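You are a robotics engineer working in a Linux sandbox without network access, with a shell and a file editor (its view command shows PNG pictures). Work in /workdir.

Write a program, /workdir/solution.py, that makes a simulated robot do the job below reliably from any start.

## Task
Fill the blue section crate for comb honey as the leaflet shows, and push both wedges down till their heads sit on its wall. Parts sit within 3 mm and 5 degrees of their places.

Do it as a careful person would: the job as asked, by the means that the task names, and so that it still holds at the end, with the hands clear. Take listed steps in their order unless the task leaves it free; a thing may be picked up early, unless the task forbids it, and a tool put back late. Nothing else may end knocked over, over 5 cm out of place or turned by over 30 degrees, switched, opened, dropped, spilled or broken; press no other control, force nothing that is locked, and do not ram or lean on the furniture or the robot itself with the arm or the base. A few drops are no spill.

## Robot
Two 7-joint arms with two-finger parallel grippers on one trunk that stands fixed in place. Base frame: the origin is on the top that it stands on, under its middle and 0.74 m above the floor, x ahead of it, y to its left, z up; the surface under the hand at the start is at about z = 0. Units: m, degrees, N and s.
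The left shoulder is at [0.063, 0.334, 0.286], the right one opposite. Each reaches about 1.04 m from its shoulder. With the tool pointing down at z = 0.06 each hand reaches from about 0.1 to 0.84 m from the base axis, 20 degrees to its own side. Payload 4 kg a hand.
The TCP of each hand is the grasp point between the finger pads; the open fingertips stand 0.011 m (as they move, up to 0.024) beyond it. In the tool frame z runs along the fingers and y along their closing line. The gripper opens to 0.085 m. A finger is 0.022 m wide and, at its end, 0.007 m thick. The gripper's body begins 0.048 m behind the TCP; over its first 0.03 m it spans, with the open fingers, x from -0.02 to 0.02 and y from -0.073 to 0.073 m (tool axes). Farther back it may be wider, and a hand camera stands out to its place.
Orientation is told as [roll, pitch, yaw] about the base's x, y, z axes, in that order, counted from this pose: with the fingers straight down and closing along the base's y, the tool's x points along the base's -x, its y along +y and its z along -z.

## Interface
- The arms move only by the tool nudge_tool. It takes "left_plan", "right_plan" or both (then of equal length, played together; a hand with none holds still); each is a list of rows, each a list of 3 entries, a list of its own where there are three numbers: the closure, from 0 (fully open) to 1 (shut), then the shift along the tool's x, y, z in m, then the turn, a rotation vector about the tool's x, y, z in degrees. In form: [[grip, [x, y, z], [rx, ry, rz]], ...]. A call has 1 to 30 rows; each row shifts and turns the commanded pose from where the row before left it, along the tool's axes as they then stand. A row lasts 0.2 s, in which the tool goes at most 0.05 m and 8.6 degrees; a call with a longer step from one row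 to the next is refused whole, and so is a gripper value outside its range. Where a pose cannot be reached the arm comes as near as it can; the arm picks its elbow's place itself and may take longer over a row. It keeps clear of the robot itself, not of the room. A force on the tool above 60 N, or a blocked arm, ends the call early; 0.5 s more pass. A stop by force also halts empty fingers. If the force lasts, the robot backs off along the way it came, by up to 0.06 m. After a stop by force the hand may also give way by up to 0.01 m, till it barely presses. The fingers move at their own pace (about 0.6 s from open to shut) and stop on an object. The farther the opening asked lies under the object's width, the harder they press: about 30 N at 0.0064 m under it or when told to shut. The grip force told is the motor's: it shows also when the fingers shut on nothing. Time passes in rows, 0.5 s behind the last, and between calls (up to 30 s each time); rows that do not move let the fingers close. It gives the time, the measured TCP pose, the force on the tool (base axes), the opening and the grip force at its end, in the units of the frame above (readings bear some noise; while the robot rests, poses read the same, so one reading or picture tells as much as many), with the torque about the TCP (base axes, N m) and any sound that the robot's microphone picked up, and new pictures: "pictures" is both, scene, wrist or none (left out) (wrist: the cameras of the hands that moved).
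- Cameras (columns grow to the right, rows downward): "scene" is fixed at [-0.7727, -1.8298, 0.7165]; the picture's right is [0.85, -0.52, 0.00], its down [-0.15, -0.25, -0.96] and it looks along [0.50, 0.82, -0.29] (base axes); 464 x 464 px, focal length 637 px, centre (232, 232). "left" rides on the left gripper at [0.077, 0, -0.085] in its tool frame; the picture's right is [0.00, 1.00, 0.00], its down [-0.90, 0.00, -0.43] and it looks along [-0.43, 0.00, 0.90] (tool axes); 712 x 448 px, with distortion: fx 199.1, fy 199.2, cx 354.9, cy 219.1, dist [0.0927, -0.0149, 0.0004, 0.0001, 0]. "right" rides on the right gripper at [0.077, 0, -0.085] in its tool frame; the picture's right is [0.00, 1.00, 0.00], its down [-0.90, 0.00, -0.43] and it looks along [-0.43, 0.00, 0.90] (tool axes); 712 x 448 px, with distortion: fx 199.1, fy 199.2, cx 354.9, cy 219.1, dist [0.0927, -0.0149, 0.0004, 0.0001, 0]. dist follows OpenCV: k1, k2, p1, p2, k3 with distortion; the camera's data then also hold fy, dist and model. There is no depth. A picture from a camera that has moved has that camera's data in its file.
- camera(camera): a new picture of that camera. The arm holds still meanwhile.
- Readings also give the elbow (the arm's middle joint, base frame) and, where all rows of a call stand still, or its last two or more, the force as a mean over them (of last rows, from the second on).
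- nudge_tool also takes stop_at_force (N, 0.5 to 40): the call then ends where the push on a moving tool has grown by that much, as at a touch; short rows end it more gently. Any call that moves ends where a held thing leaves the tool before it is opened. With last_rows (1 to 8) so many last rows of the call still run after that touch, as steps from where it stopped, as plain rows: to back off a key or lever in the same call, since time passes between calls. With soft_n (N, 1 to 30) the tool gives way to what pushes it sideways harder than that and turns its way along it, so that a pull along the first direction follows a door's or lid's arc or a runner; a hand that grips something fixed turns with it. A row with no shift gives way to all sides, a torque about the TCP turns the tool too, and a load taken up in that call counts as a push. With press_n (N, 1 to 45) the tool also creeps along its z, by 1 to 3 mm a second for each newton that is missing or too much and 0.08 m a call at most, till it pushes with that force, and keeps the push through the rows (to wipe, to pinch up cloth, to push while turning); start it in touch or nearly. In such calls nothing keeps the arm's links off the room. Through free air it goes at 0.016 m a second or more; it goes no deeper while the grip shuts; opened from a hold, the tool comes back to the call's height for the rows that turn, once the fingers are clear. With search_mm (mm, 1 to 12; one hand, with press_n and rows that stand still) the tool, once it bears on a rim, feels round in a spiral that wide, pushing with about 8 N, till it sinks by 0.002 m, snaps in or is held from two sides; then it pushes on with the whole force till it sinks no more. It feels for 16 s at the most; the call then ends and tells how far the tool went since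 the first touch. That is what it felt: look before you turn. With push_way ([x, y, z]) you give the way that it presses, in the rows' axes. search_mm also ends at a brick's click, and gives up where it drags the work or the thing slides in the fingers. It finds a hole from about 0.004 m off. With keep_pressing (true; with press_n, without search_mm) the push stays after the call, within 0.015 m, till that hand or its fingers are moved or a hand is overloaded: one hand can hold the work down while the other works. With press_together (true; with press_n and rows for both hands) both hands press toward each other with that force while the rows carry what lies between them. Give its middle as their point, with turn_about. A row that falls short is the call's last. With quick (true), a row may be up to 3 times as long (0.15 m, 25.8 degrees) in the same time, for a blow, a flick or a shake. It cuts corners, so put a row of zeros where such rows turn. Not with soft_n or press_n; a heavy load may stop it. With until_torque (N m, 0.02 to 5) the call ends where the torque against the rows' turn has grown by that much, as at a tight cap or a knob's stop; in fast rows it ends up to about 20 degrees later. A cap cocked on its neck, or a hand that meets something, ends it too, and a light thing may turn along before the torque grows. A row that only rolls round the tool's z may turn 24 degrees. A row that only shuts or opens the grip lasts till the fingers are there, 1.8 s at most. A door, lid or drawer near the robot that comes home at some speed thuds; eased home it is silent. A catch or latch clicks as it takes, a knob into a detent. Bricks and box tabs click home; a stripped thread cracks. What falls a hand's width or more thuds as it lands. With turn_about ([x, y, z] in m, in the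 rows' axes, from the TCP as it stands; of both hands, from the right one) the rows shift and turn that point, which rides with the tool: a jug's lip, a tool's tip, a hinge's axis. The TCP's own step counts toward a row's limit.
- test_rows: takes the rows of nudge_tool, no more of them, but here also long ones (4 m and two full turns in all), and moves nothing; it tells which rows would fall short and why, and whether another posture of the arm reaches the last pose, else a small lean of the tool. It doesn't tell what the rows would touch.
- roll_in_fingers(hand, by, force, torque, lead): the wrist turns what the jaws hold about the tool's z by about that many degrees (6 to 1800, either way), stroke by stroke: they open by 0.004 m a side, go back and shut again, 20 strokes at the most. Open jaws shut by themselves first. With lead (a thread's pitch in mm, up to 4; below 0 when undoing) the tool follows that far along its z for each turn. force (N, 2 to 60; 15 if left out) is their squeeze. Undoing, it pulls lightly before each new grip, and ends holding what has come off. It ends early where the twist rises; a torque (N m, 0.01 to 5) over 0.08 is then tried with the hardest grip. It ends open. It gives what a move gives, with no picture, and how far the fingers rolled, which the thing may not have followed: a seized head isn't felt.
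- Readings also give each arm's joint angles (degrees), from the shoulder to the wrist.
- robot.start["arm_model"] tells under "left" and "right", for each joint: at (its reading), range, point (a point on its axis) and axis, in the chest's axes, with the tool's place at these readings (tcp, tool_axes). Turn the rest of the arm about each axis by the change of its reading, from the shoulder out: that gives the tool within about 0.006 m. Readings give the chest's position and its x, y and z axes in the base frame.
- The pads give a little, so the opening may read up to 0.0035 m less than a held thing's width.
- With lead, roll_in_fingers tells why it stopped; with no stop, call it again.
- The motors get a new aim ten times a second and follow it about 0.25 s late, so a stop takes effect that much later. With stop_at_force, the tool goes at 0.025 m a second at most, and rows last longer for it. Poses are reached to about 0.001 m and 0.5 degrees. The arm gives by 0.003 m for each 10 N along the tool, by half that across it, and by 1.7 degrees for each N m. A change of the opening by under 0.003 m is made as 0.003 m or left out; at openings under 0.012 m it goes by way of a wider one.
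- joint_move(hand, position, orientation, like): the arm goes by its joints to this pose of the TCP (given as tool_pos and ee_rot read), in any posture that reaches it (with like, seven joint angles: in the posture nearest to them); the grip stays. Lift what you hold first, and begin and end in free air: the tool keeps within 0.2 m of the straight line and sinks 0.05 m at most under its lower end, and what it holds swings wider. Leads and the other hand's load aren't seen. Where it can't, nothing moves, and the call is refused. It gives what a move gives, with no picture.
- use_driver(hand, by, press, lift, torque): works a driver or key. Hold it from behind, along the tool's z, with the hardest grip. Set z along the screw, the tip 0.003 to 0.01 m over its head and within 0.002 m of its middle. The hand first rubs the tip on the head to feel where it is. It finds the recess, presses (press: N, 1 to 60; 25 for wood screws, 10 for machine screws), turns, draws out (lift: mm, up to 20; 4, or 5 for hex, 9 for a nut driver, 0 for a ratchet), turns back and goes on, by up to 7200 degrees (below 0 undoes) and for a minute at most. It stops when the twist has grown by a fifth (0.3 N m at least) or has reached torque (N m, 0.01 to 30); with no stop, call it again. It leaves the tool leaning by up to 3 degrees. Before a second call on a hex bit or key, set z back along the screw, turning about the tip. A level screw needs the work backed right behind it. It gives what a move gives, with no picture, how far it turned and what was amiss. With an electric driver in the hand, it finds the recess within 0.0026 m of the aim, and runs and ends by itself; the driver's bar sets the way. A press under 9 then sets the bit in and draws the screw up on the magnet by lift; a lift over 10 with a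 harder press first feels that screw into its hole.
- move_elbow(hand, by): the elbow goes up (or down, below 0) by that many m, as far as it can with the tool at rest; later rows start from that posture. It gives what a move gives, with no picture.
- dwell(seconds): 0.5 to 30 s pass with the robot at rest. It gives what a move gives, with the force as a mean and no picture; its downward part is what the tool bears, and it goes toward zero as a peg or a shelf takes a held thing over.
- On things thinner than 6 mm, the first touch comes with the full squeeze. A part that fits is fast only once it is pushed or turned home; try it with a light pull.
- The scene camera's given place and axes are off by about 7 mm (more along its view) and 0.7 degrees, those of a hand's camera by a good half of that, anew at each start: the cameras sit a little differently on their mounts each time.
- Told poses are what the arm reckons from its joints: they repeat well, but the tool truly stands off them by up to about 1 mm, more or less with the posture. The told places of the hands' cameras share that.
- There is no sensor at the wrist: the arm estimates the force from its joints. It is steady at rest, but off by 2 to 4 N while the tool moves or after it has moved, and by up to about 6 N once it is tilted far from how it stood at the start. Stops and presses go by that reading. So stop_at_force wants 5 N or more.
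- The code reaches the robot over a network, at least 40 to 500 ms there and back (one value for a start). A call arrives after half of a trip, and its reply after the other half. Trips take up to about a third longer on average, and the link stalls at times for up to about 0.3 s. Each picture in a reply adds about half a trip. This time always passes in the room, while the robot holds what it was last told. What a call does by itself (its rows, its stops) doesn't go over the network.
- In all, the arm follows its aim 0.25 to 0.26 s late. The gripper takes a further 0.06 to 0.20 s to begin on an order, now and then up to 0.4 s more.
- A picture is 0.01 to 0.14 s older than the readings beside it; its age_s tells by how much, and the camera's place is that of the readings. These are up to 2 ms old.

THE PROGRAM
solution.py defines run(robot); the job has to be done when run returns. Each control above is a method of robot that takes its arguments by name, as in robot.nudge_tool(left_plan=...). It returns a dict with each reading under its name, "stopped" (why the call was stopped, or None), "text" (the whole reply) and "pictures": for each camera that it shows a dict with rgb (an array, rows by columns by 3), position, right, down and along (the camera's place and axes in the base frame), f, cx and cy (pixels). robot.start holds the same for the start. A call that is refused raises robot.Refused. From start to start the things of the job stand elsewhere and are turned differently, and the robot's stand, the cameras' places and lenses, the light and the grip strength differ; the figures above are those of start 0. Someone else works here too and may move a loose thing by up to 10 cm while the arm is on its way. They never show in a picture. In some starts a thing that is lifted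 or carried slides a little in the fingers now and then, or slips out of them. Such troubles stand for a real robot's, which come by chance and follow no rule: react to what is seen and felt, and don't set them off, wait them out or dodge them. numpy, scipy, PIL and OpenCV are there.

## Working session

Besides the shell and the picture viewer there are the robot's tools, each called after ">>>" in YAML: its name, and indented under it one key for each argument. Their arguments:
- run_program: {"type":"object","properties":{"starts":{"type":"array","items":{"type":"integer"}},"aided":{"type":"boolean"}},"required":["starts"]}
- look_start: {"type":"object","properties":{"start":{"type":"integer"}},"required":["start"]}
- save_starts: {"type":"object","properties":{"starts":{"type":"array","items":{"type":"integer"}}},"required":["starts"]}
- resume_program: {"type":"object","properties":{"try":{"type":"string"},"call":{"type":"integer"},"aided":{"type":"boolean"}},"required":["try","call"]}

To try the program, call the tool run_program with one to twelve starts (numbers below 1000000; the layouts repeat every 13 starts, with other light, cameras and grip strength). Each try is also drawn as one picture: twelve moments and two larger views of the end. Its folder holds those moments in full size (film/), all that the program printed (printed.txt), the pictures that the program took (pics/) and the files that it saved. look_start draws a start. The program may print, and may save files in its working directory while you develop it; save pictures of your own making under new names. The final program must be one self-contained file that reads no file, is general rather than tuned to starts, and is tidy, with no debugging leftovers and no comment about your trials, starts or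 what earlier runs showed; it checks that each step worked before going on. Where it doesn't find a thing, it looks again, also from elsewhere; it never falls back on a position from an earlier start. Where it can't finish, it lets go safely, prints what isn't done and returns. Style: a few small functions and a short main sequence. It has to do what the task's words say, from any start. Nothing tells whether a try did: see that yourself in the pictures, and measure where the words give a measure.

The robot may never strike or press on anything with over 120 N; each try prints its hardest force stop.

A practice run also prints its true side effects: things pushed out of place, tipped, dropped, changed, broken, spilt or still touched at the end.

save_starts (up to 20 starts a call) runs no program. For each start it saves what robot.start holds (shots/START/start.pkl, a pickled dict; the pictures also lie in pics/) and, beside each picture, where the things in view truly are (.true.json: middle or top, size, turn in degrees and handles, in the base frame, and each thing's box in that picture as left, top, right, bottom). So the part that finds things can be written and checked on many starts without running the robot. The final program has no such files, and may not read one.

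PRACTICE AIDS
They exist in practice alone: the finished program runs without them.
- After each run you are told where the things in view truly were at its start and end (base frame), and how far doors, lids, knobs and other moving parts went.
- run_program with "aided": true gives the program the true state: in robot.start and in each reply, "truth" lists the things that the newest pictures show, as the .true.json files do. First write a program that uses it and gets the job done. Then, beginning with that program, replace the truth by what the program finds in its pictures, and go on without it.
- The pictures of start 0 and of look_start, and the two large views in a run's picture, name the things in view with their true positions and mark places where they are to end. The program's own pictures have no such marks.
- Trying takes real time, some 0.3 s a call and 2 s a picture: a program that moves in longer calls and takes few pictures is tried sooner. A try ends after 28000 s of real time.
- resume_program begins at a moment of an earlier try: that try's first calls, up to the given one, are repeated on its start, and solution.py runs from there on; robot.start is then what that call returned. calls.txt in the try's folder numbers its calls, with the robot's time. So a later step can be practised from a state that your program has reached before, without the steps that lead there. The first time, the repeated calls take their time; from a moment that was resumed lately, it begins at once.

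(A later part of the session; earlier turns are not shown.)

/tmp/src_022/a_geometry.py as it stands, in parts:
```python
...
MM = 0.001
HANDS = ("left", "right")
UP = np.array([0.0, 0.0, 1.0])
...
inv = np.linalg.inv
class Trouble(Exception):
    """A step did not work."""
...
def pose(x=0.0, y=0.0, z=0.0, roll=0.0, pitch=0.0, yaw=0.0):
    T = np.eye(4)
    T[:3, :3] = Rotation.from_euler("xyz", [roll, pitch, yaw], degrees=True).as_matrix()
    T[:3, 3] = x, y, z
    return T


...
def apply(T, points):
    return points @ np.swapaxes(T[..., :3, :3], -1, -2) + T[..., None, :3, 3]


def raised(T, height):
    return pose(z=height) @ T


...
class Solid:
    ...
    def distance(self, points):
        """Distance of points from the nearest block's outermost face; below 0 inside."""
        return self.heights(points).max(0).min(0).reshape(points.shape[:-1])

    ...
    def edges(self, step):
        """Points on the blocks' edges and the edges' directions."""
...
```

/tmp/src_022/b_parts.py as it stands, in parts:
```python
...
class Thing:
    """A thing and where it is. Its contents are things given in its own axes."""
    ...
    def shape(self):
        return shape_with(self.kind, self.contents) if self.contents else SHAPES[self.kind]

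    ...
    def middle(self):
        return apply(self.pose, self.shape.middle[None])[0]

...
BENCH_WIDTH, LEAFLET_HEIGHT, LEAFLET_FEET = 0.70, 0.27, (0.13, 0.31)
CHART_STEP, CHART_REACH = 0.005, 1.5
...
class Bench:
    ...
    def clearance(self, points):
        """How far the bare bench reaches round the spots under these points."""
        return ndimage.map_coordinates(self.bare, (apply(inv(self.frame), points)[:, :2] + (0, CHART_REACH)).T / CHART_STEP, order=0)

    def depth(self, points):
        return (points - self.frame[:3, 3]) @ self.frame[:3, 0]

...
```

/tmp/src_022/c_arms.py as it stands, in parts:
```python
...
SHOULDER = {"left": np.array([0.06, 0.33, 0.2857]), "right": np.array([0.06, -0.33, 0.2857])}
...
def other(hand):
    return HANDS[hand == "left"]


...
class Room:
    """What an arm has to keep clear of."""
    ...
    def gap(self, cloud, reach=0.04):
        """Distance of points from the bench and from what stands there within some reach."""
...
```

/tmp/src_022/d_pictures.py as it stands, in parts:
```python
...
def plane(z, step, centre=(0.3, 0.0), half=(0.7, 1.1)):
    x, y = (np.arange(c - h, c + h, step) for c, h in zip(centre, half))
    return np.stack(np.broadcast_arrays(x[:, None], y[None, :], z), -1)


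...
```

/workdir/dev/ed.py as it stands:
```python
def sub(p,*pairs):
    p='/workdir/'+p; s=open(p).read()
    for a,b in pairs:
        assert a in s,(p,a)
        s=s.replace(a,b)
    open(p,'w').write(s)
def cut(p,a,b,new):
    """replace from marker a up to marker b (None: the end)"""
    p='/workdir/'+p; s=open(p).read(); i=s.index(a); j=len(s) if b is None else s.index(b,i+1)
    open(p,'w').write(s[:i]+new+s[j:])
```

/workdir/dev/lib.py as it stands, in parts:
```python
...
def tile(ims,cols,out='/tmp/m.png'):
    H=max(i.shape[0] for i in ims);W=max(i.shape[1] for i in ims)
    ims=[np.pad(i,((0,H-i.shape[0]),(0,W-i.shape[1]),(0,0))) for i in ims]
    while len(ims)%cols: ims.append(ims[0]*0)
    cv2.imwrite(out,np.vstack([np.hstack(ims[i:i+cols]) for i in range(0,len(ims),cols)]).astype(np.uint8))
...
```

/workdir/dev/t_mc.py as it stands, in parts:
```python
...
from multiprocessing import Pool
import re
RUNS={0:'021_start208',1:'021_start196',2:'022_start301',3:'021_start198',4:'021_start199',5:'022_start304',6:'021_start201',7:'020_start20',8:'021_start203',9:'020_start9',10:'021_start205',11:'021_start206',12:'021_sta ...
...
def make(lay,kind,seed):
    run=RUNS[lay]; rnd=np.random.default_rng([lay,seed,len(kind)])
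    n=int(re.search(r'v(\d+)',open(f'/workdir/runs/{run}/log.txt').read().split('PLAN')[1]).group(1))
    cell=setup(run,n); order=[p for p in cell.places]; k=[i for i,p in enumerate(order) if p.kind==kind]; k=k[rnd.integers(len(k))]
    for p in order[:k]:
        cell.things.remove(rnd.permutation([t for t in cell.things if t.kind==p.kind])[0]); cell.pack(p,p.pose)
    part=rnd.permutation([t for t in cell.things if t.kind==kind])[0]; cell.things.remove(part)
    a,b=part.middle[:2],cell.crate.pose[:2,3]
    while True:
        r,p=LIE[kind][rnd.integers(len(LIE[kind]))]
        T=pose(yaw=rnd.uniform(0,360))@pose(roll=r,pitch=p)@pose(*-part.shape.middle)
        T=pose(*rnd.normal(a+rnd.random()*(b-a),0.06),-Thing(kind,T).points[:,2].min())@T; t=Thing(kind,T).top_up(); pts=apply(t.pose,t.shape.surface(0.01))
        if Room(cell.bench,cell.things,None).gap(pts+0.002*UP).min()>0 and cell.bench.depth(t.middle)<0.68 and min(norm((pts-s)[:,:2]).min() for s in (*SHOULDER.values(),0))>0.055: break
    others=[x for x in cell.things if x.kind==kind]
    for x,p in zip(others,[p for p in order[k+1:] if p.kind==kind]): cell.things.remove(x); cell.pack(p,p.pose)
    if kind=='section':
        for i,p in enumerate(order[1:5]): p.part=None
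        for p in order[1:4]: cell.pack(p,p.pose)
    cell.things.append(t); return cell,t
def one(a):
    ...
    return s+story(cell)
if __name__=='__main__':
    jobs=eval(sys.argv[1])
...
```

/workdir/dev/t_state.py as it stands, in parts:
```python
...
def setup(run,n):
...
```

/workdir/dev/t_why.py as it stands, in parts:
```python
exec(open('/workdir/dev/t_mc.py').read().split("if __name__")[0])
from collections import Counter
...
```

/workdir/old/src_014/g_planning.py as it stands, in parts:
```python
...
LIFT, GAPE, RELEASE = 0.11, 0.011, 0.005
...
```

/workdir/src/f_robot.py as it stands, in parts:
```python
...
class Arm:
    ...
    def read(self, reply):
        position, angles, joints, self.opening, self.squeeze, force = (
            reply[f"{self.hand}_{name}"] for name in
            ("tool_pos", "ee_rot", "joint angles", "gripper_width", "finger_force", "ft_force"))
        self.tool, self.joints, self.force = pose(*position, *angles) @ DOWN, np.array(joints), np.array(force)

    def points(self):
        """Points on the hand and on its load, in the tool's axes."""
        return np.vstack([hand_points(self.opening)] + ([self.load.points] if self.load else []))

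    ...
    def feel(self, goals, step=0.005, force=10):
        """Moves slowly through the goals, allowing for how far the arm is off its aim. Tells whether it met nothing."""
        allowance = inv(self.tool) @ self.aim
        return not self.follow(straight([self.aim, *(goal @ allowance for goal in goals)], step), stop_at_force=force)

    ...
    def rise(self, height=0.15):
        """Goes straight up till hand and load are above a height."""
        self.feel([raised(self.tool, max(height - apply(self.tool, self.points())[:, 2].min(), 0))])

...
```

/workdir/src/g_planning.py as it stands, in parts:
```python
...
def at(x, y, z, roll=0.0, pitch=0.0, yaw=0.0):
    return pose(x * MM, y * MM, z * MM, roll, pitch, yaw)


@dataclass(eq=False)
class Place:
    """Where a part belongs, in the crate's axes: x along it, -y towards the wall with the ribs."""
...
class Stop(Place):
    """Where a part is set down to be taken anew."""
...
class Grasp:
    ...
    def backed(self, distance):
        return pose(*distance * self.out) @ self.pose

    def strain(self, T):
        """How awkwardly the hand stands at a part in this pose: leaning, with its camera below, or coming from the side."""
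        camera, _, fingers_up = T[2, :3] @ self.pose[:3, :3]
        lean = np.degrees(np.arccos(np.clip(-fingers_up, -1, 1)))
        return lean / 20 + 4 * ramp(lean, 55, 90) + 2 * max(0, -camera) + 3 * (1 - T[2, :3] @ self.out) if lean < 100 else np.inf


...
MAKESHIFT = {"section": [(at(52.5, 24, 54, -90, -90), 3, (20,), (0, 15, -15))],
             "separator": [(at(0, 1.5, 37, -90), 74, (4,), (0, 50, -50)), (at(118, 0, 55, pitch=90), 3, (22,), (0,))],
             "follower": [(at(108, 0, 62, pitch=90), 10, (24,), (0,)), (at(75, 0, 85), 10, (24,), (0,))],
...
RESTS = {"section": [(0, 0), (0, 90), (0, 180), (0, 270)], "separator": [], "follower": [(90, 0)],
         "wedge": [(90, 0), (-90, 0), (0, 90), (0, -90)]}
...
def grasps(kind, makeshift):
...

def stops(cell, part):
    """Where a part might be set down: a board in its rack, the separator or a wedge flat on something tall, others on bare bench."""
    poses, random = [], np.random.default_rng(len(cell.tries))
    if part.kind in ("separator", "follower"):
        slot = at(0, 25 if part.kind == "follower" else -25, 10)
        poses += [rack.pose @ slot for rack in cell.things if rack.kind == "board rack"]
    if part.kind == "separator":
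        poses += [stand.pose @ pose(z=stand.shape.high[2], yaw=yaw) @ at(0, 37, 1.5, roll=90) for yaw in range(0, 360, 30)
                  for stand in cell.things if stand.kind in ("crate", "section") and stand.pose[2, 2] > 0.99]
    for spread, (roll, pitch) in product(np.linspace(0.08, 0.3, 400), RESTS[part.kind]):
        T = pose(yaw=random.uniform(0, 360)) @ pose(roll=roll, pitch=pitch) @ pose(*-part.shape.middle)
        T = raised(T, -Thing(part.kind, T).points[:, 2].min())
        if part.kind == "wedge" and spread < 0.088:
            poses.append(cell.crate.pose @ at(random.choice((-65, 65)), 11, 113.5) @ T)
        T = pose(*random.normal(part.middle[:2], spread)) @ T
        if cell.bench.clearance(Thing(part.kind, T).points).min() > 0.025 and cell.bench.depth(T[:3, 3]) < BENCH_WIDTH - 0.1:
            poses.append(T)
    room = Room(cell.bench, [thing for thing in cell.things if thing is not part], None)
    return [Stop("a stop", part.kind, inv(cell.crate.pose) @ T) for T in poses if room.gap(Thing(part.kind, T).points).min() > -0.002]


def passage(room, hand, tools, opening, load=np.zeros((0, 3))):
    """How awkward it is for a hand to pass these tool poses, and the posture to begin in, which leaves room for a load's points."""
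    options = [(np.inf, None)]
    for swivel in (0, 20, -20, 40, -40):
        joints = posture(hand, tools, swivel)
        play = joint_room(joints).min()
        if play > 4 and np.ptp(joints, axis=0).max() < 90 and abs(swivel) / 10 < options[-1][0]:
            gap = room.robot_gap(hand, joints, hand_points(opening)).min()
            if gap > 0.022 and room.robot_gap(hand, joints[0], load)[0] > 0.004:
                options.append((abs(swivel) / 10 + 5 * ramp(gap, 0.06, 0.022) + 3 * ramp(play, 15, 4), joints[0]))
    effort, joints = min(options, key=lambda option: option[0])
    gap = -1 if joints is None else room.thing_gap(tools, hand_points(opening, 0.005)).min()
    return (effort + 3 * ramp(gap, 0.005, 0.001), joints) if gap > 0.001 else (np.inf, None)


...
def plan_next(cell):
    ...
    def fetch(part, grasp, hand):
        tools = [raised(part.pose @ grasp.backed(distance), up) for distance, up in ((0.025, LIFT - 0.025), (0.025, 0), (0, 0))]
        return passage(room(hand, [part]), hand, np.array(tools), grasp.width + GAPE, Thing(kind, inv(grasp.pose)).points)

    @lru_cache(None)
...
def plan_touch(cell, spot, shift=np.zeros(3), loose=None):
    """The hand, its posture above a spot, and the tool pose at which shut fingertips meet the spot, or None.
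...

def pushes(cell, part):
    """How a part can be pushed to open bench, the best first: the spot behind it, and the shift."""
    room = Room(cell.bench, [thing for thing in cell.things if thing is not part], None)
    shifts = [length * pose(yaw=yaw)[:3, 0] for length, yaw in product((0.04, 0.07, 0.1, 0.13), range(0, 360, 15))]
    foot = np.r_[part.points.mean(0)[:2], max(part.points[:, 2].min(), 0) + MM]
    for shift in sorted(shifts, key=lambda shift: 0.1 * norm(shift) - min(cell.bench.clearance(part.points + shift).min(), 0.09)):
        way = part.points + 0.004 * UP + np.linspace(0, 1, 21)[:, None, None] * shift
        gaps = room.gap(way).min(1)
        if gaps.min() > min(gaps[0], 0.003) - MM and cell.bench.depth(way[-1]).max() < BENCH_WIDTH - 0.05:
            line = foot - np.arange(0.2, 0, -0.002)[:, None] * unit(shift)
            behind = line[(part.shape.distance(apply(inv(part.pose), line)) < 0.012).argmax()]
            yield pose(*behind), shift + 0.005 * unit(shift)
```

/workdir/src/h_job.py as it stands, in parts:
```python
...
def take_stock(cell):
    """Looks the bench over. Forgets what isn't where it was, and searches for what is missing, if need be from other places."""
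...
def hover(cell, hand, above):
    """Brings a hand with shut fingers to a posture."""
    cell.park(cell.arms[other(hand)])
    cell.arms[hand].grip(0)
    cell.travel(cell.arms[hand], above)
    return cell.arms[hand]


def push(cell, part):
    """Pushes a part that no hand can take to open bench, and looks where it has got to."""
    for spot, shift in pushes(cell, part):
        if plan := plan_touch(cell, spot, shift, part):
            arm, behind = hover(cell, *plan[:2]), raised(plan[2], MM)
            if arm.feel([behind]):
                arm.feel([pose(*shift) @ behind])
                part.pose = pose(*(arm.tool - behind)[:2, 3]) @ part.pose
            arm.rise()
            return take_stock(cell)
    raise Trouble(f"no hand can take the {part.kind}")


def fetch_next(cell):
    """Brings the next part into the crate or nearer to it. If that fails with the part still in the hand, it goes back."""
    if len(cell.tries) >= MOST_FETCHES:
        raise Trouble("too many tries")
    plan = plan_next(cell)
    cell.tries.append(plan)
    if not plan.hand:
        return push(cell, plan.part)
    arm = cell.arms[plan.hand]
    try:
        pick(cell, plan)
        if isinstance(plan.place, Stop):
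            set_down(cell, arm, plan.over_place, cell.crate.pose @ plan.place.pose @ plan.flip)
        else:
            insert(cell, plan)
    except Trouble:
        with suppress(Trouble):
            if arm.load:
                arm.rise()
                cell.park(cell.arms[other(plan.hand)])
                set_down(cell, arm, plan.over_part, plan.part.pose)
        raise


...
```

```bash
cd /workdir; cat /tmp/mc_other.txt /tmp/mc_push.txt 2>/dev/null; ls /tmp/bash_jobs.1000/887c631f3f48; pgrep -fa t_mc
```

```text
(0, 'section', 0) [ 0.29 -0.12] up [0. 0. 1.] depth 0.35 crate 82 post 0.31: in l e4 w48 lean 10>10 2s
(1, 'section', 0) [0.01 0.2 ] up [0. 1. 0.] depth 0.58 crate 21 post 0.14: NONE 0s
(2, 'section', 0) [-0.03  0.3 ] up [0. 0. 1.] depth 0.21 crate 133 post 0.10: NONE 11s
(3, 'section', 0) [ 0.18 -0.49] up [0. 1. 0.] depth 0.42 crate 15 post 0.21: STOP z54 r e11 w3 lean 40>50 | in r e5 w48 lean 20>20 16s
(4, 'section', 0) [ 0.08 -0.59] up [0. 1. 0.] depth 0.32 crate 80 post 0.26: STOP z53 r e11 w3 lean 50>40 | in r e7 w48 lean 10>10 25s
(5, 'section', 0) [0.39 0.07] up [0. 1. 0.] depth 0.51 crate 22 post 0.40: STOP z0 r e11 w3 lean 50>40 | in l e3 w48 lean 0>0 17s
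(6, 'section', 0) [0.25 0.37] up [0. 0. 1.] depth 0.39 crate 102 post 0.19: in l e5 w48 lean 20>20 1s
(7, 'section', 0) [0.52 0.07] up [0. 0. 1.] depth 0.60 crate 76 post 0.53: in l e4 w48 lean 0>0 2s
(8, 'section', 0) [0.3  0.47] up [0. 1. 0.] depth 0.60 crate 15 post 0.28: STOP z-1 r e12 w3 lean 60>30 | in l e3 w48 lean 0>0 24s
(9, 'section', 0) [ 0.15 -0.51] up [0. 0. 1.] depth 0.39 crate 89 post 0.20: in r e8 w48 lean 30>30 2s
(10, 'section', 0) [0.35 0.27] up [0. 0. 1.] depth 0.65 crate 108 post 0.30: in l e4 w48 lean 0>0 2s
(11, 'section', 0) [0.25 0.06] up [0. 1. 0.] depth 0.49 crate 6 post 0.26: STOP z55 l e11 w3 lean 40>50 | in r e4 w48 lean 10>10 27s
(12, 'section', 0) [ 0.04 -0.18] up [0. 1. 0.] depth 0.60 crate 182 post 0.15: STOP z0 l e11 w3 lean 50>40 | in r e7 w48 lean 20>20 36s
(0, 'section', 1) [ 0.16 -0.11] up [0. 1. 0.] depth 0.48 crate 79 post 0.19: STOP z1 l e11 w3 lean 50>40 | in l e4 w48 lean 10>10 23s
(1, 'section', 1) [0.23 0.23] up [0. 0. 1.] depth 0.36 crate 21 post 0.20: in r e7 w48 lean 0>0 6s
(2, 'section', 1) [0.22 0.25] up [0. 0. 1.] depth 0.46 crate 36 post 0.18: in r e9 w48 lean 40>40 3s
(3, 'section', 1) [ 0.16 -0.57] up [0. 1. 0.] depth 0.40 crate 90 post 0.26: STOP z54 r e11 w3 lean 40>50 | in r e5 w48 lean 20>20 22s
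(4, 'section', 1) [ 0.39 -0.4 ] up [0. 1. 0.] depth 0.63 crate 45 post 0.34: STOP z54 l e11 w3 lean 40>50 | in l e5 w48 lean 10>10 23s
(5, 'section', 1) [0.45 0.36] up [0. 0. 1.] depth 0.35 follower 43 post 0.39: in l e3 w48 lean 0>0 1s
(6, 'section', 1) [0.15 0.1 ] up [0. 0. 1.] depth 0.50 crate 2 post 0.18: in r e5 w48 lean 0>0 1s
(7, 'section', 1) [0.58 0.16] up [0. 1. 0.] depth 0.58 crate 32 post 0.55: STOP z-1 r e10 w3 lean 50>40 | in l e4 w48 lean 0>0 30s
(8, 'section', 1) [0.16 0.36] up [0. 0. 1.] depth 0.45 crate 8 post 0.10: in r e15 w48 lean 50>50 4s
(9, 'section', 1) [ 0.19 -0.43] up [0. 1. 0.] depth 0.43 crate 15 post 0.17: STOP z-1 r e11 w3 lean 40>50 | in r e8 w48 lean 20>20 22s
(10, 'section', 1) [0.22 0.22] up [0. 1. 0.] depth 0.51 crate 162 post 0.19: STOP z107 r e11 w3 lean 30>60 | in l e4 w48 lean 0>0 23s
(11, 'section', 1) [0.39 0.31] up [0. 1. 0.] depth 0.63 wedge rack 23 post 0.33: STOP z2 l e11 w3 lean 50>40 | in l e5 w48 lean 0>0 23s
(12, 'section', 1) [ 0.08 -0.5 ] up [0. 1. 0.] depth 0.56 crate 18 post 0.17: STOP z54 r e11 w3 lean 50>40 | in r e7 w48 lean 20>20 29s
(0, 'follower', 0) [ 0.32 -0.53] up [0. 1. 0.] depth 0.32 crate 1 post 0.33: NONE 2s
(1, 'follower', 0) [ 0.28 -0.39] up [0. 1. 0.] depth 0.31 board rack 27 post 0.23: NONE 2s
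(2, 'follower', 0) [0.18 0.65] up [0. 1. 0.] depth 0.42 crate 4 post 0.34: in l e15 w56 lean 40>50 1s
(3, 'follower', 0) [ 0.06 -0.11] up [0. 1. 0.] depth 0.30 board rack 6 post 0.12: NONE 2s
(4, 'follower', 0) [ 0.36 -0.32] up [ 0. -1.  0.] depth 0.60 crate 2 post 0.30: STOP z5 r e6 w56 lean 10>10 | in r e17 w56 lean 30>60 5s
(5, 'follower', 0) [0.48 0.4 ] up [ 0. -1.  0.] depth 0.35 board rack 15 post 0.43: NONE 1s
(6, 'follower', 0) [ 0.33 -0.32] up [0. 1. 0.] depth 0.31 board rack 2 post 0.27: NONE 2s
(7, 'follower', 0) [0.58 0.23] up [ 0. -1.  0.] depth 0.53 crate 1 post 0.53: NONE 2s
(8, 'follower', 0) [0.06 0.94] up [0. 1. 0.] depth 0.36 board rack 1 post 0.61: NONE 1s
(9, 'follower', 0) [0.31 0.08] up [0. 1. 0.] depth 0.55 board rack 4 post 0.32: in r e13 w56 lean 30>60 1s
(10, 'follower', 0) [-0.06  0.75] up [ 0. -1.  0.] depth 0.23 board rack 16 post 0.44: NONE 1s
<string>:28: UserWarning: Gimbal lock detected. Setting third angle to zero since it is not possible to uniquely determine all angles.
/workdir/src/f_robot.py:109: UserWarning: Gimbal lock detected. Setting third angle to zero since it is not possible to uniquely determine all angles.
  reply = self.robot.joint_move(hand=self.hand, position=goal[:3, 3].tolist(), orientation=angles.tolist(), like=joints.tolist())
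/workdir/src/f_robot.py:62: UserWarning: Gimbal lock detected. Setting third angle to zero since it is not possible to uniquely determine all angles.
  reply = self.robot.nudge_tool(pictures="none", **self.plan(poses[i:i + 30]), **stops)
(11, 'follower', 0) [0.39 0.31] up [ 0. -1.  0.] depth 0.63 wedge rack 2 post 0.33: STOP z11 l e30 w56 lean 0>90 | in l e5 w10 lean 0>0 3s
(12, 'follower', 0) [ 0.38 -0.69] up [0. 1. 0.] depth 0.26 board rack 22 post 0.48: in r e16 w56 lean 30>60 3s
/workdir/src/f_robot.py:256: UserWarning: Gimbal lock detected. Setting third angle to zero since it is not possible to uniquely determine all angles.
  arm.swing(joints)
(0, 'follower', 1) [ 0.41 -0.74] up [ 0. -1.  0.] depth 0.23 board rack 10 post 0.54: STOP z11 r e18 w56 lean 0>90 | in r e6 w10 lean 10>10 2s
(1, 'follower', 1) [ 0.34 -0.25] up [0. 1. 0.] depth 0.25 board rack 2 post 0.29: NONE 2s
(2, 'follower', 1) [0.31 0.86] up [ 0. -1.  0.] depth 0.55 wedge rack 6 post 0.59: in l e20 w56 lean 20>70 1s
(3, 'follower', 1) [ 0.31 -0.44] up [0. 1. 0.] depth 0.55 crate 13 post 0.27: NONE 2s
(4, 'follower', 1) [ 0.35 -0.25] up [0. 1. 0.] depth 0.59 crate 7 post 0.30: NONE 2s
(5, 'follower', 1) [0.46 0.29] up [ 0. -1.  0.] depth 0.41 crate 1 post 0.40: NONE 1s
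(6, 'follower', 1) [ 0.34 -0.42] up [ 0. -1.  0.] depth 0.30 board rack 24 post 0.30: NONE 2s
(7, 'follower', 1) [0.51 0.07] up [ 0. -1.  0.] depth 0.59 crate 38 post 0.51: NONE 5s
(8, 'follower', 1) [0.03 0.91] up [0. 1. 0.] depth 0.32 board rack 5 post 0.58: NONE 1s
(9, 'follower', 1) [0.25 0.05] up [0. 1. 0.] depth 0.49 board rack 2 post 0.25: NONE 2s
(10, 'follower', 1) [-0.03  0.68] up [ 0. -1.  0.] depth 0.26 board rack 6 post 0.37: NONE 1s
(11, 'follower', 1) [0.07 0.63] up [ 0. -1.  0.] depth 0.31 board rack 5 post 0.30: in l e17 w56 lean 30>60 1s
(12, 'follower', 1) [ 0.36 -0.7 ] up [0. 1. 0.] depth 0.28 board rack 8 post 0.47: in r e16 w56 lean 30>60 5s
(0, 'separator', 0) [-0.01 -0.53] up [0. 1. 0.] depth 0.65 wedge rack 54 post 0.22: STOP z109 r e10 w74 lean 20>20 | in l e20 w3 lean 90>0 66s
(1, 'separator', 0) [ 0.29 -0.08] up [0. 1. 0.] depth 0.31 board rack 2 post 0.30: NONE 6s
(2, 'separator', 0) [0.2  0.66] up [0. 1. 0.] depth 0.44 crate 1 post 0.35: STOP z109 l e5 w74 lean 0>0 | in l e17 w3 lean 90>10 66s
(3, 'separator', 0) [ 0.12 -0.13] up [0. 1. 0.] depth 0.36 follower 7 post 0.17: STOP z109 l e8 w74 lean 10>10 | in l e17 w3 lean 90>30 50s
(4, 'separator', 0) [ 0.29 -0.18] up [0. 1. 0.] depth 0.53 wedge rack -1 post 0.27: NONE 7s
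(5, 'separator', 0) [0.76 0.35] up [0. 1. 0.] depth 0.58 wedge rack 10 post 0.70: STOP z109 l e5 w74 lean 0>0 | in l e18 w3 lean 90>40 85s
(6, 'separator', 0) [ 0.25 -0.45] up [0. 1. 0.] depth 0.39 follower 27 post 0.22: STOP z109 r e9 w74 lean 10>10 | in l e18 w3 lean 90>20 104s
(7, 'separator', 0) [0.58 0.42] up [0. 1. 0.] depth 0.40 board rack 3 post 0.53: STOP z108 l e7 w74 lean 10>10 | in r e18 w3 lean 90>10 64s
(8, 'separator', 0) [0.21 0.8 ] up [0. 1. 0.] depth 0.51 board rack 10 post 0.49: NONE 5s
(9, 'separator', 0) [ 0.13 -0.16] up [0. 1. 0.] depth 0.37 board rack 5 post 0.18: NONE 7s
(10, 'separator', 0) [-0.    0.68] up [0. 1. 0.] depth 0.29 board rack 9 post 0.36: NONE 5s
(11, 'separator', 0) [0.09 0.49] up [0. 1. 0.] depth 0.33 board rack 12 post 0.17: STOP z109 l e10 w74 lean 30>30 | in r e17 w3 lean 90>10 65s
(12, 'separator', 0) [ 0.33 -0.69] up [0. 1. 0.] depth 0.31 board rack 4 post 0.45: STOP z109 r e14 w74 lean 30>30 | in r e18 w3 lean 90>0 92s
(0, 'separator', 1) [ 0.38 -0.61] up [0. 1. 0.] depth 0.26 board rack 23 post 0.43: STOP z109 r e7 w74 lean 10>10 | in l e18 w3 lean 90>20 72s
(1, 'separator', 1) [ 0.29 -0.14] up [0. 1. 0.] depth 0.30 crate 7 post 0.30: NONE 7s
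(2, 'separator', 1) [0.27 0.86] up [0. 1. 0.] depth 0.51 board rack 8 post 0.57: STOP z109 l e3 w74 lean 0>0 | in l e17 w3 lean 90>10 83s
(3, 'separator', 1) [ 0.27 -0.14] up [0. 1. 0.] depth 0.51 crate 3 post 0.28: STOP z109 r e6 w74 lean 10>10 | in l e17 w3 lean 90>30 49s
(4, 'separator', 1) [ 0.26 -0.04] up [0. 1. 0.] depth 0.51 wedge rack 2 post 0.27: STOP z109 r e8 w74 lean 10>10 | in l e19 w3 lean 90>20 49s
(5, 'separator', 1) [0.76 0.59] up [0. 1. 0.] depth 0.41 board rack 38 post 0.75: NONE 4s
(6, 'separator', 1) [ 0.15 -0.22] up [0. 1. 0.] depth 0.49 board rack 11 post 0.14: STOP z108 l e11 w74 lean 10>10 | in l e14 w3 lean 90>0 72s
(7, 'separator', 1) [0.57 0.44] up [0. 1. 0.] depth 0.37 board rack 3 post 0.52: STOP z108 l e5 w74 lean 0>0 | in r e18 w3 lean 90>10 63s
(8, 'separator', 1) [0.25 0.82] up [0. 1. 0.] depth 0.54 wedge rack 12 post 0.53: STOP z109 l e9 w74 lean 10>10 | in l e17 w3 lean 90>20 83s
(9, 'separator', 1) [0.38 0.01] up [0. 1. 0.] depth 0.62 wedge rack 50 post 0.38: STOP z109 r e5 w74 lean 0>0 | in l e15 w3 lean 90>10 82s
(10, 'separator', 1) [0.24 0.84] up [0. 1. 0.] depth 0.54 wedge rack 3 post 0.54: STOP z109 l e6 w74 lean 0>0 | in l e15 w3 lean 90>10 32s
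(11, 'separator', 1) [0.1  0.49] up [0. 1. 0.] depth 0.34 crate 17 post 0.16: STOP z110 l e9 w74 lean 20>19 | in r e16 w3 lean 90>10 75s
(12, 'separator', 1) [ 0.34 -0.7 ] up [0. 1. 0.] depth 0.30 board rack 3 post 0.46: STOP z109 r e7 w74 lean 10>10 | in r e17 w3 lean 90>10 83s
(1, 'wedge', 0) [ 0.12 -0.08] up [ 0. -1.  0.] depth 0.47 crate 5 post 0.14: push [-4.  0.] | push [-5. -0.] | push [-4.  1.] | ** no hand can take the wedge 96s
(4, 'wedge', 0) [ 0.24 -0.18] up [0. 1. 0.] depth 0.48 crate 7 post 0.24: ** no hand can take the wedge 77s
(9, 'wedge', 0) [ 0.23 -0.15] up [ 0. -1.  0.] depth 0.47 wedge rack 5 post 0.25: ** no hand can take the wedge 13s
(11, 'wedge', 0) [0.2  0.42] up [0. 1. 0.] depth 0.44 board rack 29 post 0.16: push [-10.   3.] | push [ 3. -3.] | push [-4.  1.] | ** no hand can take the wedge 55s
pid
stderr
stdout
waiter
```

```bash
cd /workdir && pkill -f t_mc; python - <<'E'
exec(open('dev/ed.py').read())
cut('src/g_planning.py','def stops(','def passage(','''def stops(cell, part):
    """Where a part might be set down: a board in its rack, anything but a section flat on something tall, or on bare bench."""
    poses, random, crate = [], np.random.default_rng(len(cell.tries)), cell.crate.pose
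    if part.kind in ("separator", "follower"):
        slot = at(0, 25 if part.kind == "follower" else -25, 10)
        poses += [rack.pose @ slot for rack in cell.things if rack.kind == "board rack"]
    if part.kind == "separator":
        poses += [stand.pose @ pose(z=stand.shape.high[2], yaw=yaw) @ at(0, 37, 1.5, roll=90) for yaw in range(0, 360, 30)
                  for stand in cell.things if stand.kind in ("crate", "section") and stand.pose[2, 2] > 0.99]
    rests = [pose(roll=roll, pitch=pitch) @ pose(*-Thing(part.kind, np.eye(4)).points.mean(0)) for roll, pitch in RESTS[part.kind]]
    rests = [rest for rest in rests if all((other[2, :3] - rest[2, :3]) @ part.pose[2, :3] < 0.3 for other in rests)]
    for number, rest in product(range(1000), rests):
        T = pose(z=-Thing(part.kind, rest).points[:, 2].min(), yaw=random.uniform(0, 360)) @ rest
        if part.kind != "section" and number < 40:
            poses.append(crate @ at(random.uniform(-70, 70), 11, 113.5) @ T)
        T = pose(*random.normal(part.middle[:2], 0.08 + number / 4000)) @ T
        if cell.bench.clearance(Thing(part.kind, T).points).min() > 0.025 and cell.bench.depth(T[:3, 3]) < BENCH_WIDTH - 0.1:
            poses.append(T)
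    room = Room(cell.bench, [thing for thing in cell.things if thing is not part], None)
    return [Stop("a stop", part.kind, inv(crate) @ T) for T in poses if room.gap(Thing(part.kind, T).points).min() > -0.002]


''')
sub('src/g_planning.py',
('74, (4,), (0, 50, -50))','74, (4,), (0, 45, -45, 90, -90))'),
('''@dataclass
class Plan:''','''def reach_for(room, hand, part, grasp):
    """The passage down to a grasp."""
    tools = [raised(part.pose @ grasp.backed(distance), up) for distance, up in ((0.025, LIFT - 0.025), (0.025, 0), (0, 0))]
    return passage(room, hand, np.array(tools), grasp.width + GAPE, Thing(part.kind, inv(grasp.pose)).points)


@dataclass
class Plan:'''),
('''        tools = [raised(part.pose @ grasp.backed(distance), up) for distance, up in ((0.025, LIFT - 0.025), (0.025, 0), (0, 0))]
        return passage(room(hand, [part]), hand, np.array(tools), grasp.width + GAPE, Thing(kind, inv(grasp.pose)).points)
''','''        return reach_for(room(hand, [part]), hand, part, grasp)
'''))
cut('src/g_planning.py','def pushes(',None,'''def plan_push(cell, part):
    """The touch behind a part and the shift for the shortest push over bare bench after which a hand can well take it."""
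    others = [thing for thing in cell.things if thing is not part]
    foot = np.r_[part.points.mean(0)[:2], max(part.points[:, 2].min(), 0) + MM]
    holds = [grasp for grasp in grasps(part.kind, False) + grasps(part.kind, True) if grasp.strain(part.pose) < 3]
    for length, ahead in product((0.04, 0.07, 0.1, 0.14), [pose(yaw=yaw + 7 * len(cell.tries))[:3, 0] for yaw in range(0, 360, 20)]):
        there = Thing(part.kind, pose(*length * ahead) @ part.pose)
        gaps = Room(cell.bench, others, None).gap(np.linspace(part.points, there.points, 21) + 0.004 * UP).min(1)
        bare = (cell.bench.clearance(there.points) > 0) | (part.shape.distance(apply(inv(part.pose), there.points)) < 0.02)
        if gaps.min() < min(gaps[0], 0.003) - MM or bare.mean() < 0.9 or cell.bench.depth(there.middle) > BENCH_WIDTH - 0.06:
            continue
        line = foot - np.arange(0.2, 0, -0.002)[:, None] * ahead
        behind = line[(part.shape.distance(apply(inv(part.pose), line)) < 0.012).argmax()]
        efforts = (reach_for(Room(cell.bench, [*others, there], cell.rest[other(hand)]), hand, there, grasp)[0]
                   for grasp, hand in product(holds, HANDS))
        if any(effort < 5 for effort in efforts) and (touch := plan_touch(cell, pose(*behind), length * ahead, part)):
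            return touch, (length + 0.005) * ahead
    raise Trouble(f"no hand can take the {part.kind}")
''')
cut('src/h_job.py','def push(','def fetch_next','''def push(cell, part):
    """Pushes a part that no hand can take along the bench, and looks where it has got to."""
    (hand, above, behind), shift = plan_push(cell, part)
    arm, behind = hover(cell, hand, above), raised(behind, MM)
    if arm.feel([behind]):
        arm.feel([pose(*shift) @ behind])
        part.pose = pose(*(arm.tool - behind)[:2, 3]) @ part.pose
    arm.rise()
    take_stock(cell)


''')
sub('dev/t_mc.py',("    cell.things.append(t); return cell,t","""    g=apply(cell.bench.frame,plane(0.0,CHART_STEP,(BENCH_WIDTH/2,0),(BENCH_WIDTH/2,CHART_REACH))); free=cell.bench.bare>0
    for x in first:
        if x not in cell.things and x.kind=='section': free|=x.shape.distance(apply(inv(x.pose),g))<0.025
    free&=t.shape.distance(apply(inv(t.pose),g))>0.005; cell.bench.bare=ndimage.distance_transform_edt(free)*CHART_STEP
    cell.things.append(t); return cell,t"""),("cell=setup(run,n); order","cell=setup(run,n); first=list(cell.things); order"),("import re","import re,warnings; warnings.simplefilter('ignore')"))
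E
export OMP_NUM_THREADS=1; timeout 575 python dev/t_mc.py "[(1,'wedge',0),(4,'wedge',0),(9,'wedge',0),(11,'wedge',0),(8,'wedge',1),(11,'wedge',1),(1,'section',0),(2,'section',0)]"
```

```text
(1, 'wedge', 0) [ 0.12 -0.08] up [ 0. -1.  0.] depth 0.47 crate 5 post 0.14: ** no hand can take the wedge 7s
(4, 'wedge', 0) [ 0.24 -0.18] up [0. 1. 0.] depth 0.48 crate 7 post 0.24: STOP z124 l e5 w24 lean 30>30 | in l e17 w24 lean 80>10 155s
(9, 'wedge', 0) [ 0.23 -0.15] up [ 0. -1.  0.] depth 0.47 wedge rack 5 post 0.25: ** no hand can take the wedge 10s
(11, 'wedge', 0) [0.2  0.42] up [0. 1. 0.] depth 0.44 board rack 29 post 0.16: ** no hand can take the wedge 15s
(8, 'wedge', 1) [0.27 0.61] up [1. 0. 0.] depth 0.56 crate 18 post 0.35: ** no hand can take the wedge 30s
(11, 'wedge', 1) [0.29 0.47] up [-1.  0.  0.] depth 0.53 wedge rack 2 post 0.27: ** no hand can take the wedge 14s
(1, 'section', 0) [0.01 0.2 ] up [0. 1. 0.] depth 0.58 crate 21 post 0.14: STOP z109 l e15 w3 lean 50>40 | ** no free way for the left arm 69s
(2, 'section', 0) [-0.03  0.3 ] up [0. 0. 1.] depth 0.21 crate 133 post 0.10: ** no hand can take the section 19s
```

```bash
cd /workdir && cat > dev/t_why2.py <<'E'
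exec(open('/workdir/dev/t_mc.py').read().split("if __name__")[0])
from collections import Counter
def why(a):
    cell,part=make(*a); C=Counter()
    others = [thing for thing in cell.things if thing is not part]
    foot = np.r_[part.points.mean(0)[:2], max(part.points[:, 2].min(), 0) + MM]
    holds = [grasp for grasp in grasps(part.kind, False) + grasps(part.kind, True) if grasp.strain(part.pose) < 3]
    S=900; im=np.full((450,450,3),255,np.uint8); c=part.middle[:2]
    px=lambda p:tuple(int(v) for v in (225-(p[1]-c[1])*S,225-(p[0]-c[0])*S))
    yy,xx=np.mgrid[:450,:450]; P=np.dstack([c[0]+(225-yy)/S,c[1]+(225-xx)/S,0*xx]).reshape(-1,3)
    im[(cell.bench.clearance(P)>0).reshape(450,450)]=(200,240,200)
    im[(cell.bench.gap(P+0.005*UP)<0).reshape(450,450)]=(200,200,200)
    for t in cell.things:
        for p in apply(t.pose,t.shape.edges(0.002)[0]): cv2.circle(im,px(p),0,(0,0,255) if t is part else (0,0,0),-1)
    for s in (*SHOULDER.values(),np.zeros(3)): cv2.circle(im,px(s),int(.05*S),(255,0,0),2)
    for length, ahead in product((0.04, 0.07, 0.1, 0.14), [pose(yaw=yaw)[:3, 0] for yaw in range(0, 360, 20)]):
        there = Thing(part.kind, pose(*length * ahead) @ part.pose)
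        gaps = Room(cell.bench, others, None).gap(np.linspace(part.points, there.points, 21) + 0.004 * UP).min(1)
        bare = (cell.bench.clearance(there.points) > 0) | (part.shape.distance(apply(inv(part.pose), there.points)) < 0.02)
        r='gap' if gaps.min() < min(gaps[0], 0.003) - MM else 'bare' if bare.mean() < 0.9 else 'edge' if cell.bench.depth(there.middle) > BENCH_WIDTH - 0.06 else None
        if not r:
            line = foot - np.arange(0.2, 0, -0.002)[:, None] * ahead
            behind = line[(part.shape.distance(apply(inv(part.pose), line)) < 0.012).argmax()]
            e=any(reach_for(Room(cell.bench, [*others, there], cell.rest[other(hand)]), hand, there, grasp)[0]<5 for grasp, hand in product(holds, HANDS))
            r=('take' if e else 'notake')+('+touch' if plan_touch(cell, pose(*behind), length * ahead, part) else '')
        C[r]+=1; cv2.circle(im,px(there.middle),3,{'gap':(0,0,0),'bare':(150,150,150),'edge':(150,150,0),'take':(0,200,255),'notake':(255,0,255),'notake+touch':(255,0,0),'take+touch':(0,200,0)}[r],-1)
    cv2.putText(im,str(a),(3,14),0,0.5,(0,0,0),1); im[:,0]=im[0]=0
    return a,dict(C),im
with Pool(2) as p:
    R=p.map(why,eval(sys.argv[1]))
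for a,c,_ in R: print(a,c)
tile([r[2] for r in R],3)
E
export OMP_NUM_THREADS=1; timeout 575 python dev/t_why2.py "[(1,'wedge',0),(9,'wedge',0),(11,'wedge',0),(8,'wedge',1),(11,'wedge',1),(2,'section',0)]"
```

```text
(1, 'wedge', 0) {'notake': 6, 'gap': 55, 'bare': 10, 'take': 1}
(9, 'wedge', 0) {'gap': 68, 'notake': 3, 'take': 1}
(11, 'wedge', 0) {'notake': 16, 'take': 4, 'gap': 41, 'notake+touch': 8, 'bare': 3}
(8, 'wedge', 1) {'take': 17, 'notake': 7, 'gap': 39, 'notake+touch': 4, 'edge': 3, 'bare': 2}
(11, 'wedge', 1) {'gap': 65, 'take': 7}
(2, 'section', 0) {'bare': 17, 'gap': 49, 'take': 6}
```

View /tmp/m.png

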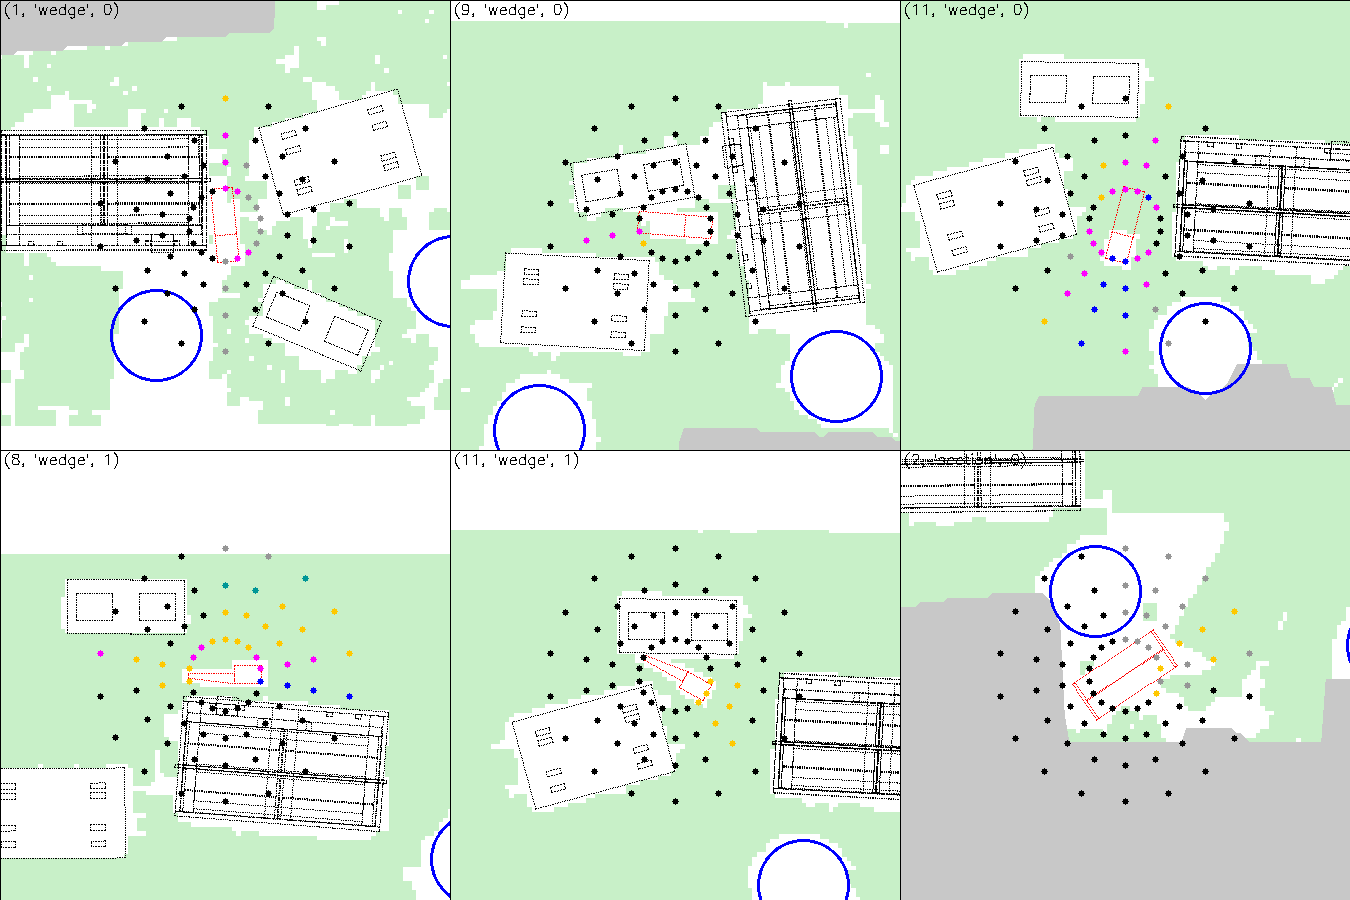

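```bash
cd /workdir && export OMP_NUM_THREADS=1; python dev/t_mc.py "[(l,'follower',s) for s in range(2) for l in range(13)]+[(l,'separator',0) for l in (1,4,8,9,10)]+[(1,'separator',1),(5,'separator',1)]" > /tmp/mc_other.txt 2>&1; cat /tmp/mc_other.txt
```

```text
(0, 'follower', 0) [ 0.32 -0.53] up [0. 1. 0.] depth 0.32 crate 1 post 0.33: ** no hand can take the follower 3s
(1, 'follower', 0) [ 0.28 -0.39] up [0. 1. 0.] depth 0.31 board rack 27 post 0.23: STOP z119 r e7 w56 lean 10>10 | in l e21 w10 lean 90>0 35s
(2, 'follower', 0) [0.18 0.65] up [0. 1. 0.] depth 0.42 crate 4 post 0.34: in l e15 w56 lean 40>50 2s
(3, 'follower', 0) [ 0.06 -0.11] up [0. 1. 0.] depth 0.30 board rack 6 post 0.12: ** no hand can take the follower 4s
(4, 'follower', 0) [ 0.36 -0.32] up [ 0. -1.  0.] depth 0.60 crate 2 post 0.30: STOP z119 r e17 w56 lean 40>40 | in r e23 w10 lean 90>40 21s
(5, 'follower', 0) [0.48 0.4 ] up [ 0. -1.  0.] depth 0.35 board rack 15 post 0.43: STOP z118 l e3 w56 lean 0>0 | in r e17 w10 lean 90>40 12s
(6, 'follower', 0) [ 0.33 -0.32] up [0. 1. 0.] depth 0.31 board rack 2 post 0.27: push [ 4. -1.] | STOP z119 l e4 w56 lean 10>10 | in l e16 w56 lean 70>20 21s
(7, 'follower', 0) [0.58 0.23] up [ 0. -1.  0.] depth 0.53 crate 1 post 0.53: STOP z119 l e9 w56 lean 20>20 | in r e18 w10 lean 90>40 14s
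(8, 'follower', 0) [0.06 0.94] up [0. 1. 0.] depth 0.36 board rack 1 post 0.61: STOP z119 l e9 w56 lean 20>20 | in l e10 w56 lean 40>50 14s
(9, 'follower', 0) [0.31 0.08] up [0. 1. 0.] depth 0.55 board rack 4 post 0.32: in r e13 w56 lean 30>60 1s
(10, 'follower', 0) [-0.06  0.75] up [ 0. -1.  0.] depth 0.23 board rack 16 post 0.44: STOP z118 l e3 w56 lean 0>0 | in l e14 w56 lean 50>40 5s
(11, 'follower', 0) [0.39 0.31] up [ 0. -1.  0.] depth 0.63 wedge rack 2 post 0.33: STOP z118 r e7 w56 lean 10>10 | in l e12 w56 lean 40>50 11s
(12, 'follower', 0) [ 0.38 -0.69] up [0. 1. 0.] depth 0.26 board rack 22 post 0.48: in r e16 w56 lean 30>60 3s
(0, 'follower', 1) [ 0.41 -0.74] up [ 0. -1.  0.] depth 0.23 board rack 10 post 0.54: STOP z11 r e18 w56 lean 0>90 | in r e6 w10 lean 10>10 18s
(1, 'follower', 1) [ 0.34 -0.25] up [0. 1. 0.] depth 0.25 board rack 2 post 0.29: STOP z119 l e4 w56 lean 0>0 | in l e21 w10 lean 90>0 30s
(2, 'follower', 1) [0.31 0.86] up [ 0. -1.  0.] depth 0.55 wedge rack 6 post 0.59: in l e20 w56 lean 20>70 1s
(3, 'follower', 1) [ 0.31 -0.44] up [0. 1. 0.] depth 0.55 crate 13 post 0.27: push [4. 1.] | in r e17 w56 lean 30>60 5s
(4, 'follower', 1) [ 0.35 -0.25] up [0. 1. 0.] depth 0.59 crate 7 post 0.30: STOP z119 l e10 w56 lean 10>10 | in r e14 w56 lean 40>50 19s
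(5, 'follower', 1) [0.46 0.29] up [ 0. -1.  0.] depth 0.41 crate 1 post 0.40: STOP z118 l e5 w56 lean 10>10 | in r e17 w10 lean 90>40 12s
(6, 'follower', 1) [ 0.34 -0.42] up [ 0. -1.  0.] depth 0.30 board rack 24 post 0.30: STOP z118 r e6 w56 lean 10>10 | in l e15 w56 lean 70>20 15s
(7, 'follower', 1) [0.51 0.07] up [ 0. -1.  0.] depth 0.59 crate 38 post 0.51: STOP z119 l e7 w56 lean 0>0 | in r e18 w10 lean 90>40 15s
(8, 'follower', 1) [0.03 0.91] up [0. 1. 0.] depth 0.32 board rack 5 post 0.58: push [0. 7.] | in l e14 w56 lean 30>60 5s
(9, 'follower', 1) [0.25 0.05] up [0. 1. 0.] depth 0.49 board rack 2 post 0.25: push [2. 4.] | in r e17 w56 lean 20>70 12s
(10, 'follower', 1) [-0.03  0.68] up [ 0. -1.  0.] depth 0.26 board rack 6 post 0.37: ** no hand can take the follower 4s
(11, 'follower', 1) [0.07 0.63] up [ 0. -1.  0.] depth 0.31 board rack 5 post 0.30: in l e17 w56 lean 30>60 1s
(12, 'follower', 1) [ 0.36 -0.7 ] up [0. 1. 0.] depth 0.28 board rack 8 post 0.47: in r e16 w56 lean 30>60 5s
(1, 'separator', 0) [ 0.29 -0.08] up [0. 1. 0.] depth 0.31 board rack 2 post 0.30: ** no hand can take the separator 9s
(4, 'separator', 0) [ 0.29 -0.18] up [0. 1. 0.] depth 0.53 wedge rack -1 post 0.27: STOP z109 l e9 w74 lean 20>20 | in l e20 w3 lean 90>20 36s
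(8, 'separator', 0) [0.21 0.8 ] up [0. 1. 0.] depth 0.51 board rack 10 post 0.49: STOP z109 l e8 w74 lean 0>0 | in l e22 w3 lean 90>50 76s
(9, 'separator', 0) [ 0.13 -0.16] up [0. 1. 0.] depth 0.37 board rack 5 post 0.18: ** no hand can take the separator 8s
(10, 'separator', 0) [-0.    0.68] up [0. 1. 0.] depth 0.29 board rack 9 post 0.36: STOP z109 l e13 w74 lean 10>10 | in l e15 w3 lean 90>10 49s
(1, 'separator', 1) [ 0.29 -0.14] up [0. 1. 0.] depth 0.30 crate 7 post 0.30: push [ 2. -7.] | STOP z108 r e11 w74 lean 10>10 | in l e21 w3 lean 90>10 133s
(5, 'separator', 1) [0.76 0.59] up [0. 1. 0.] depth 0.41 board rack 38 post 0.75: push [-0. -7.] | STOP z109 l e7 w74 lean 10>10 | in r e19 w3 lean 90>30 90s
```

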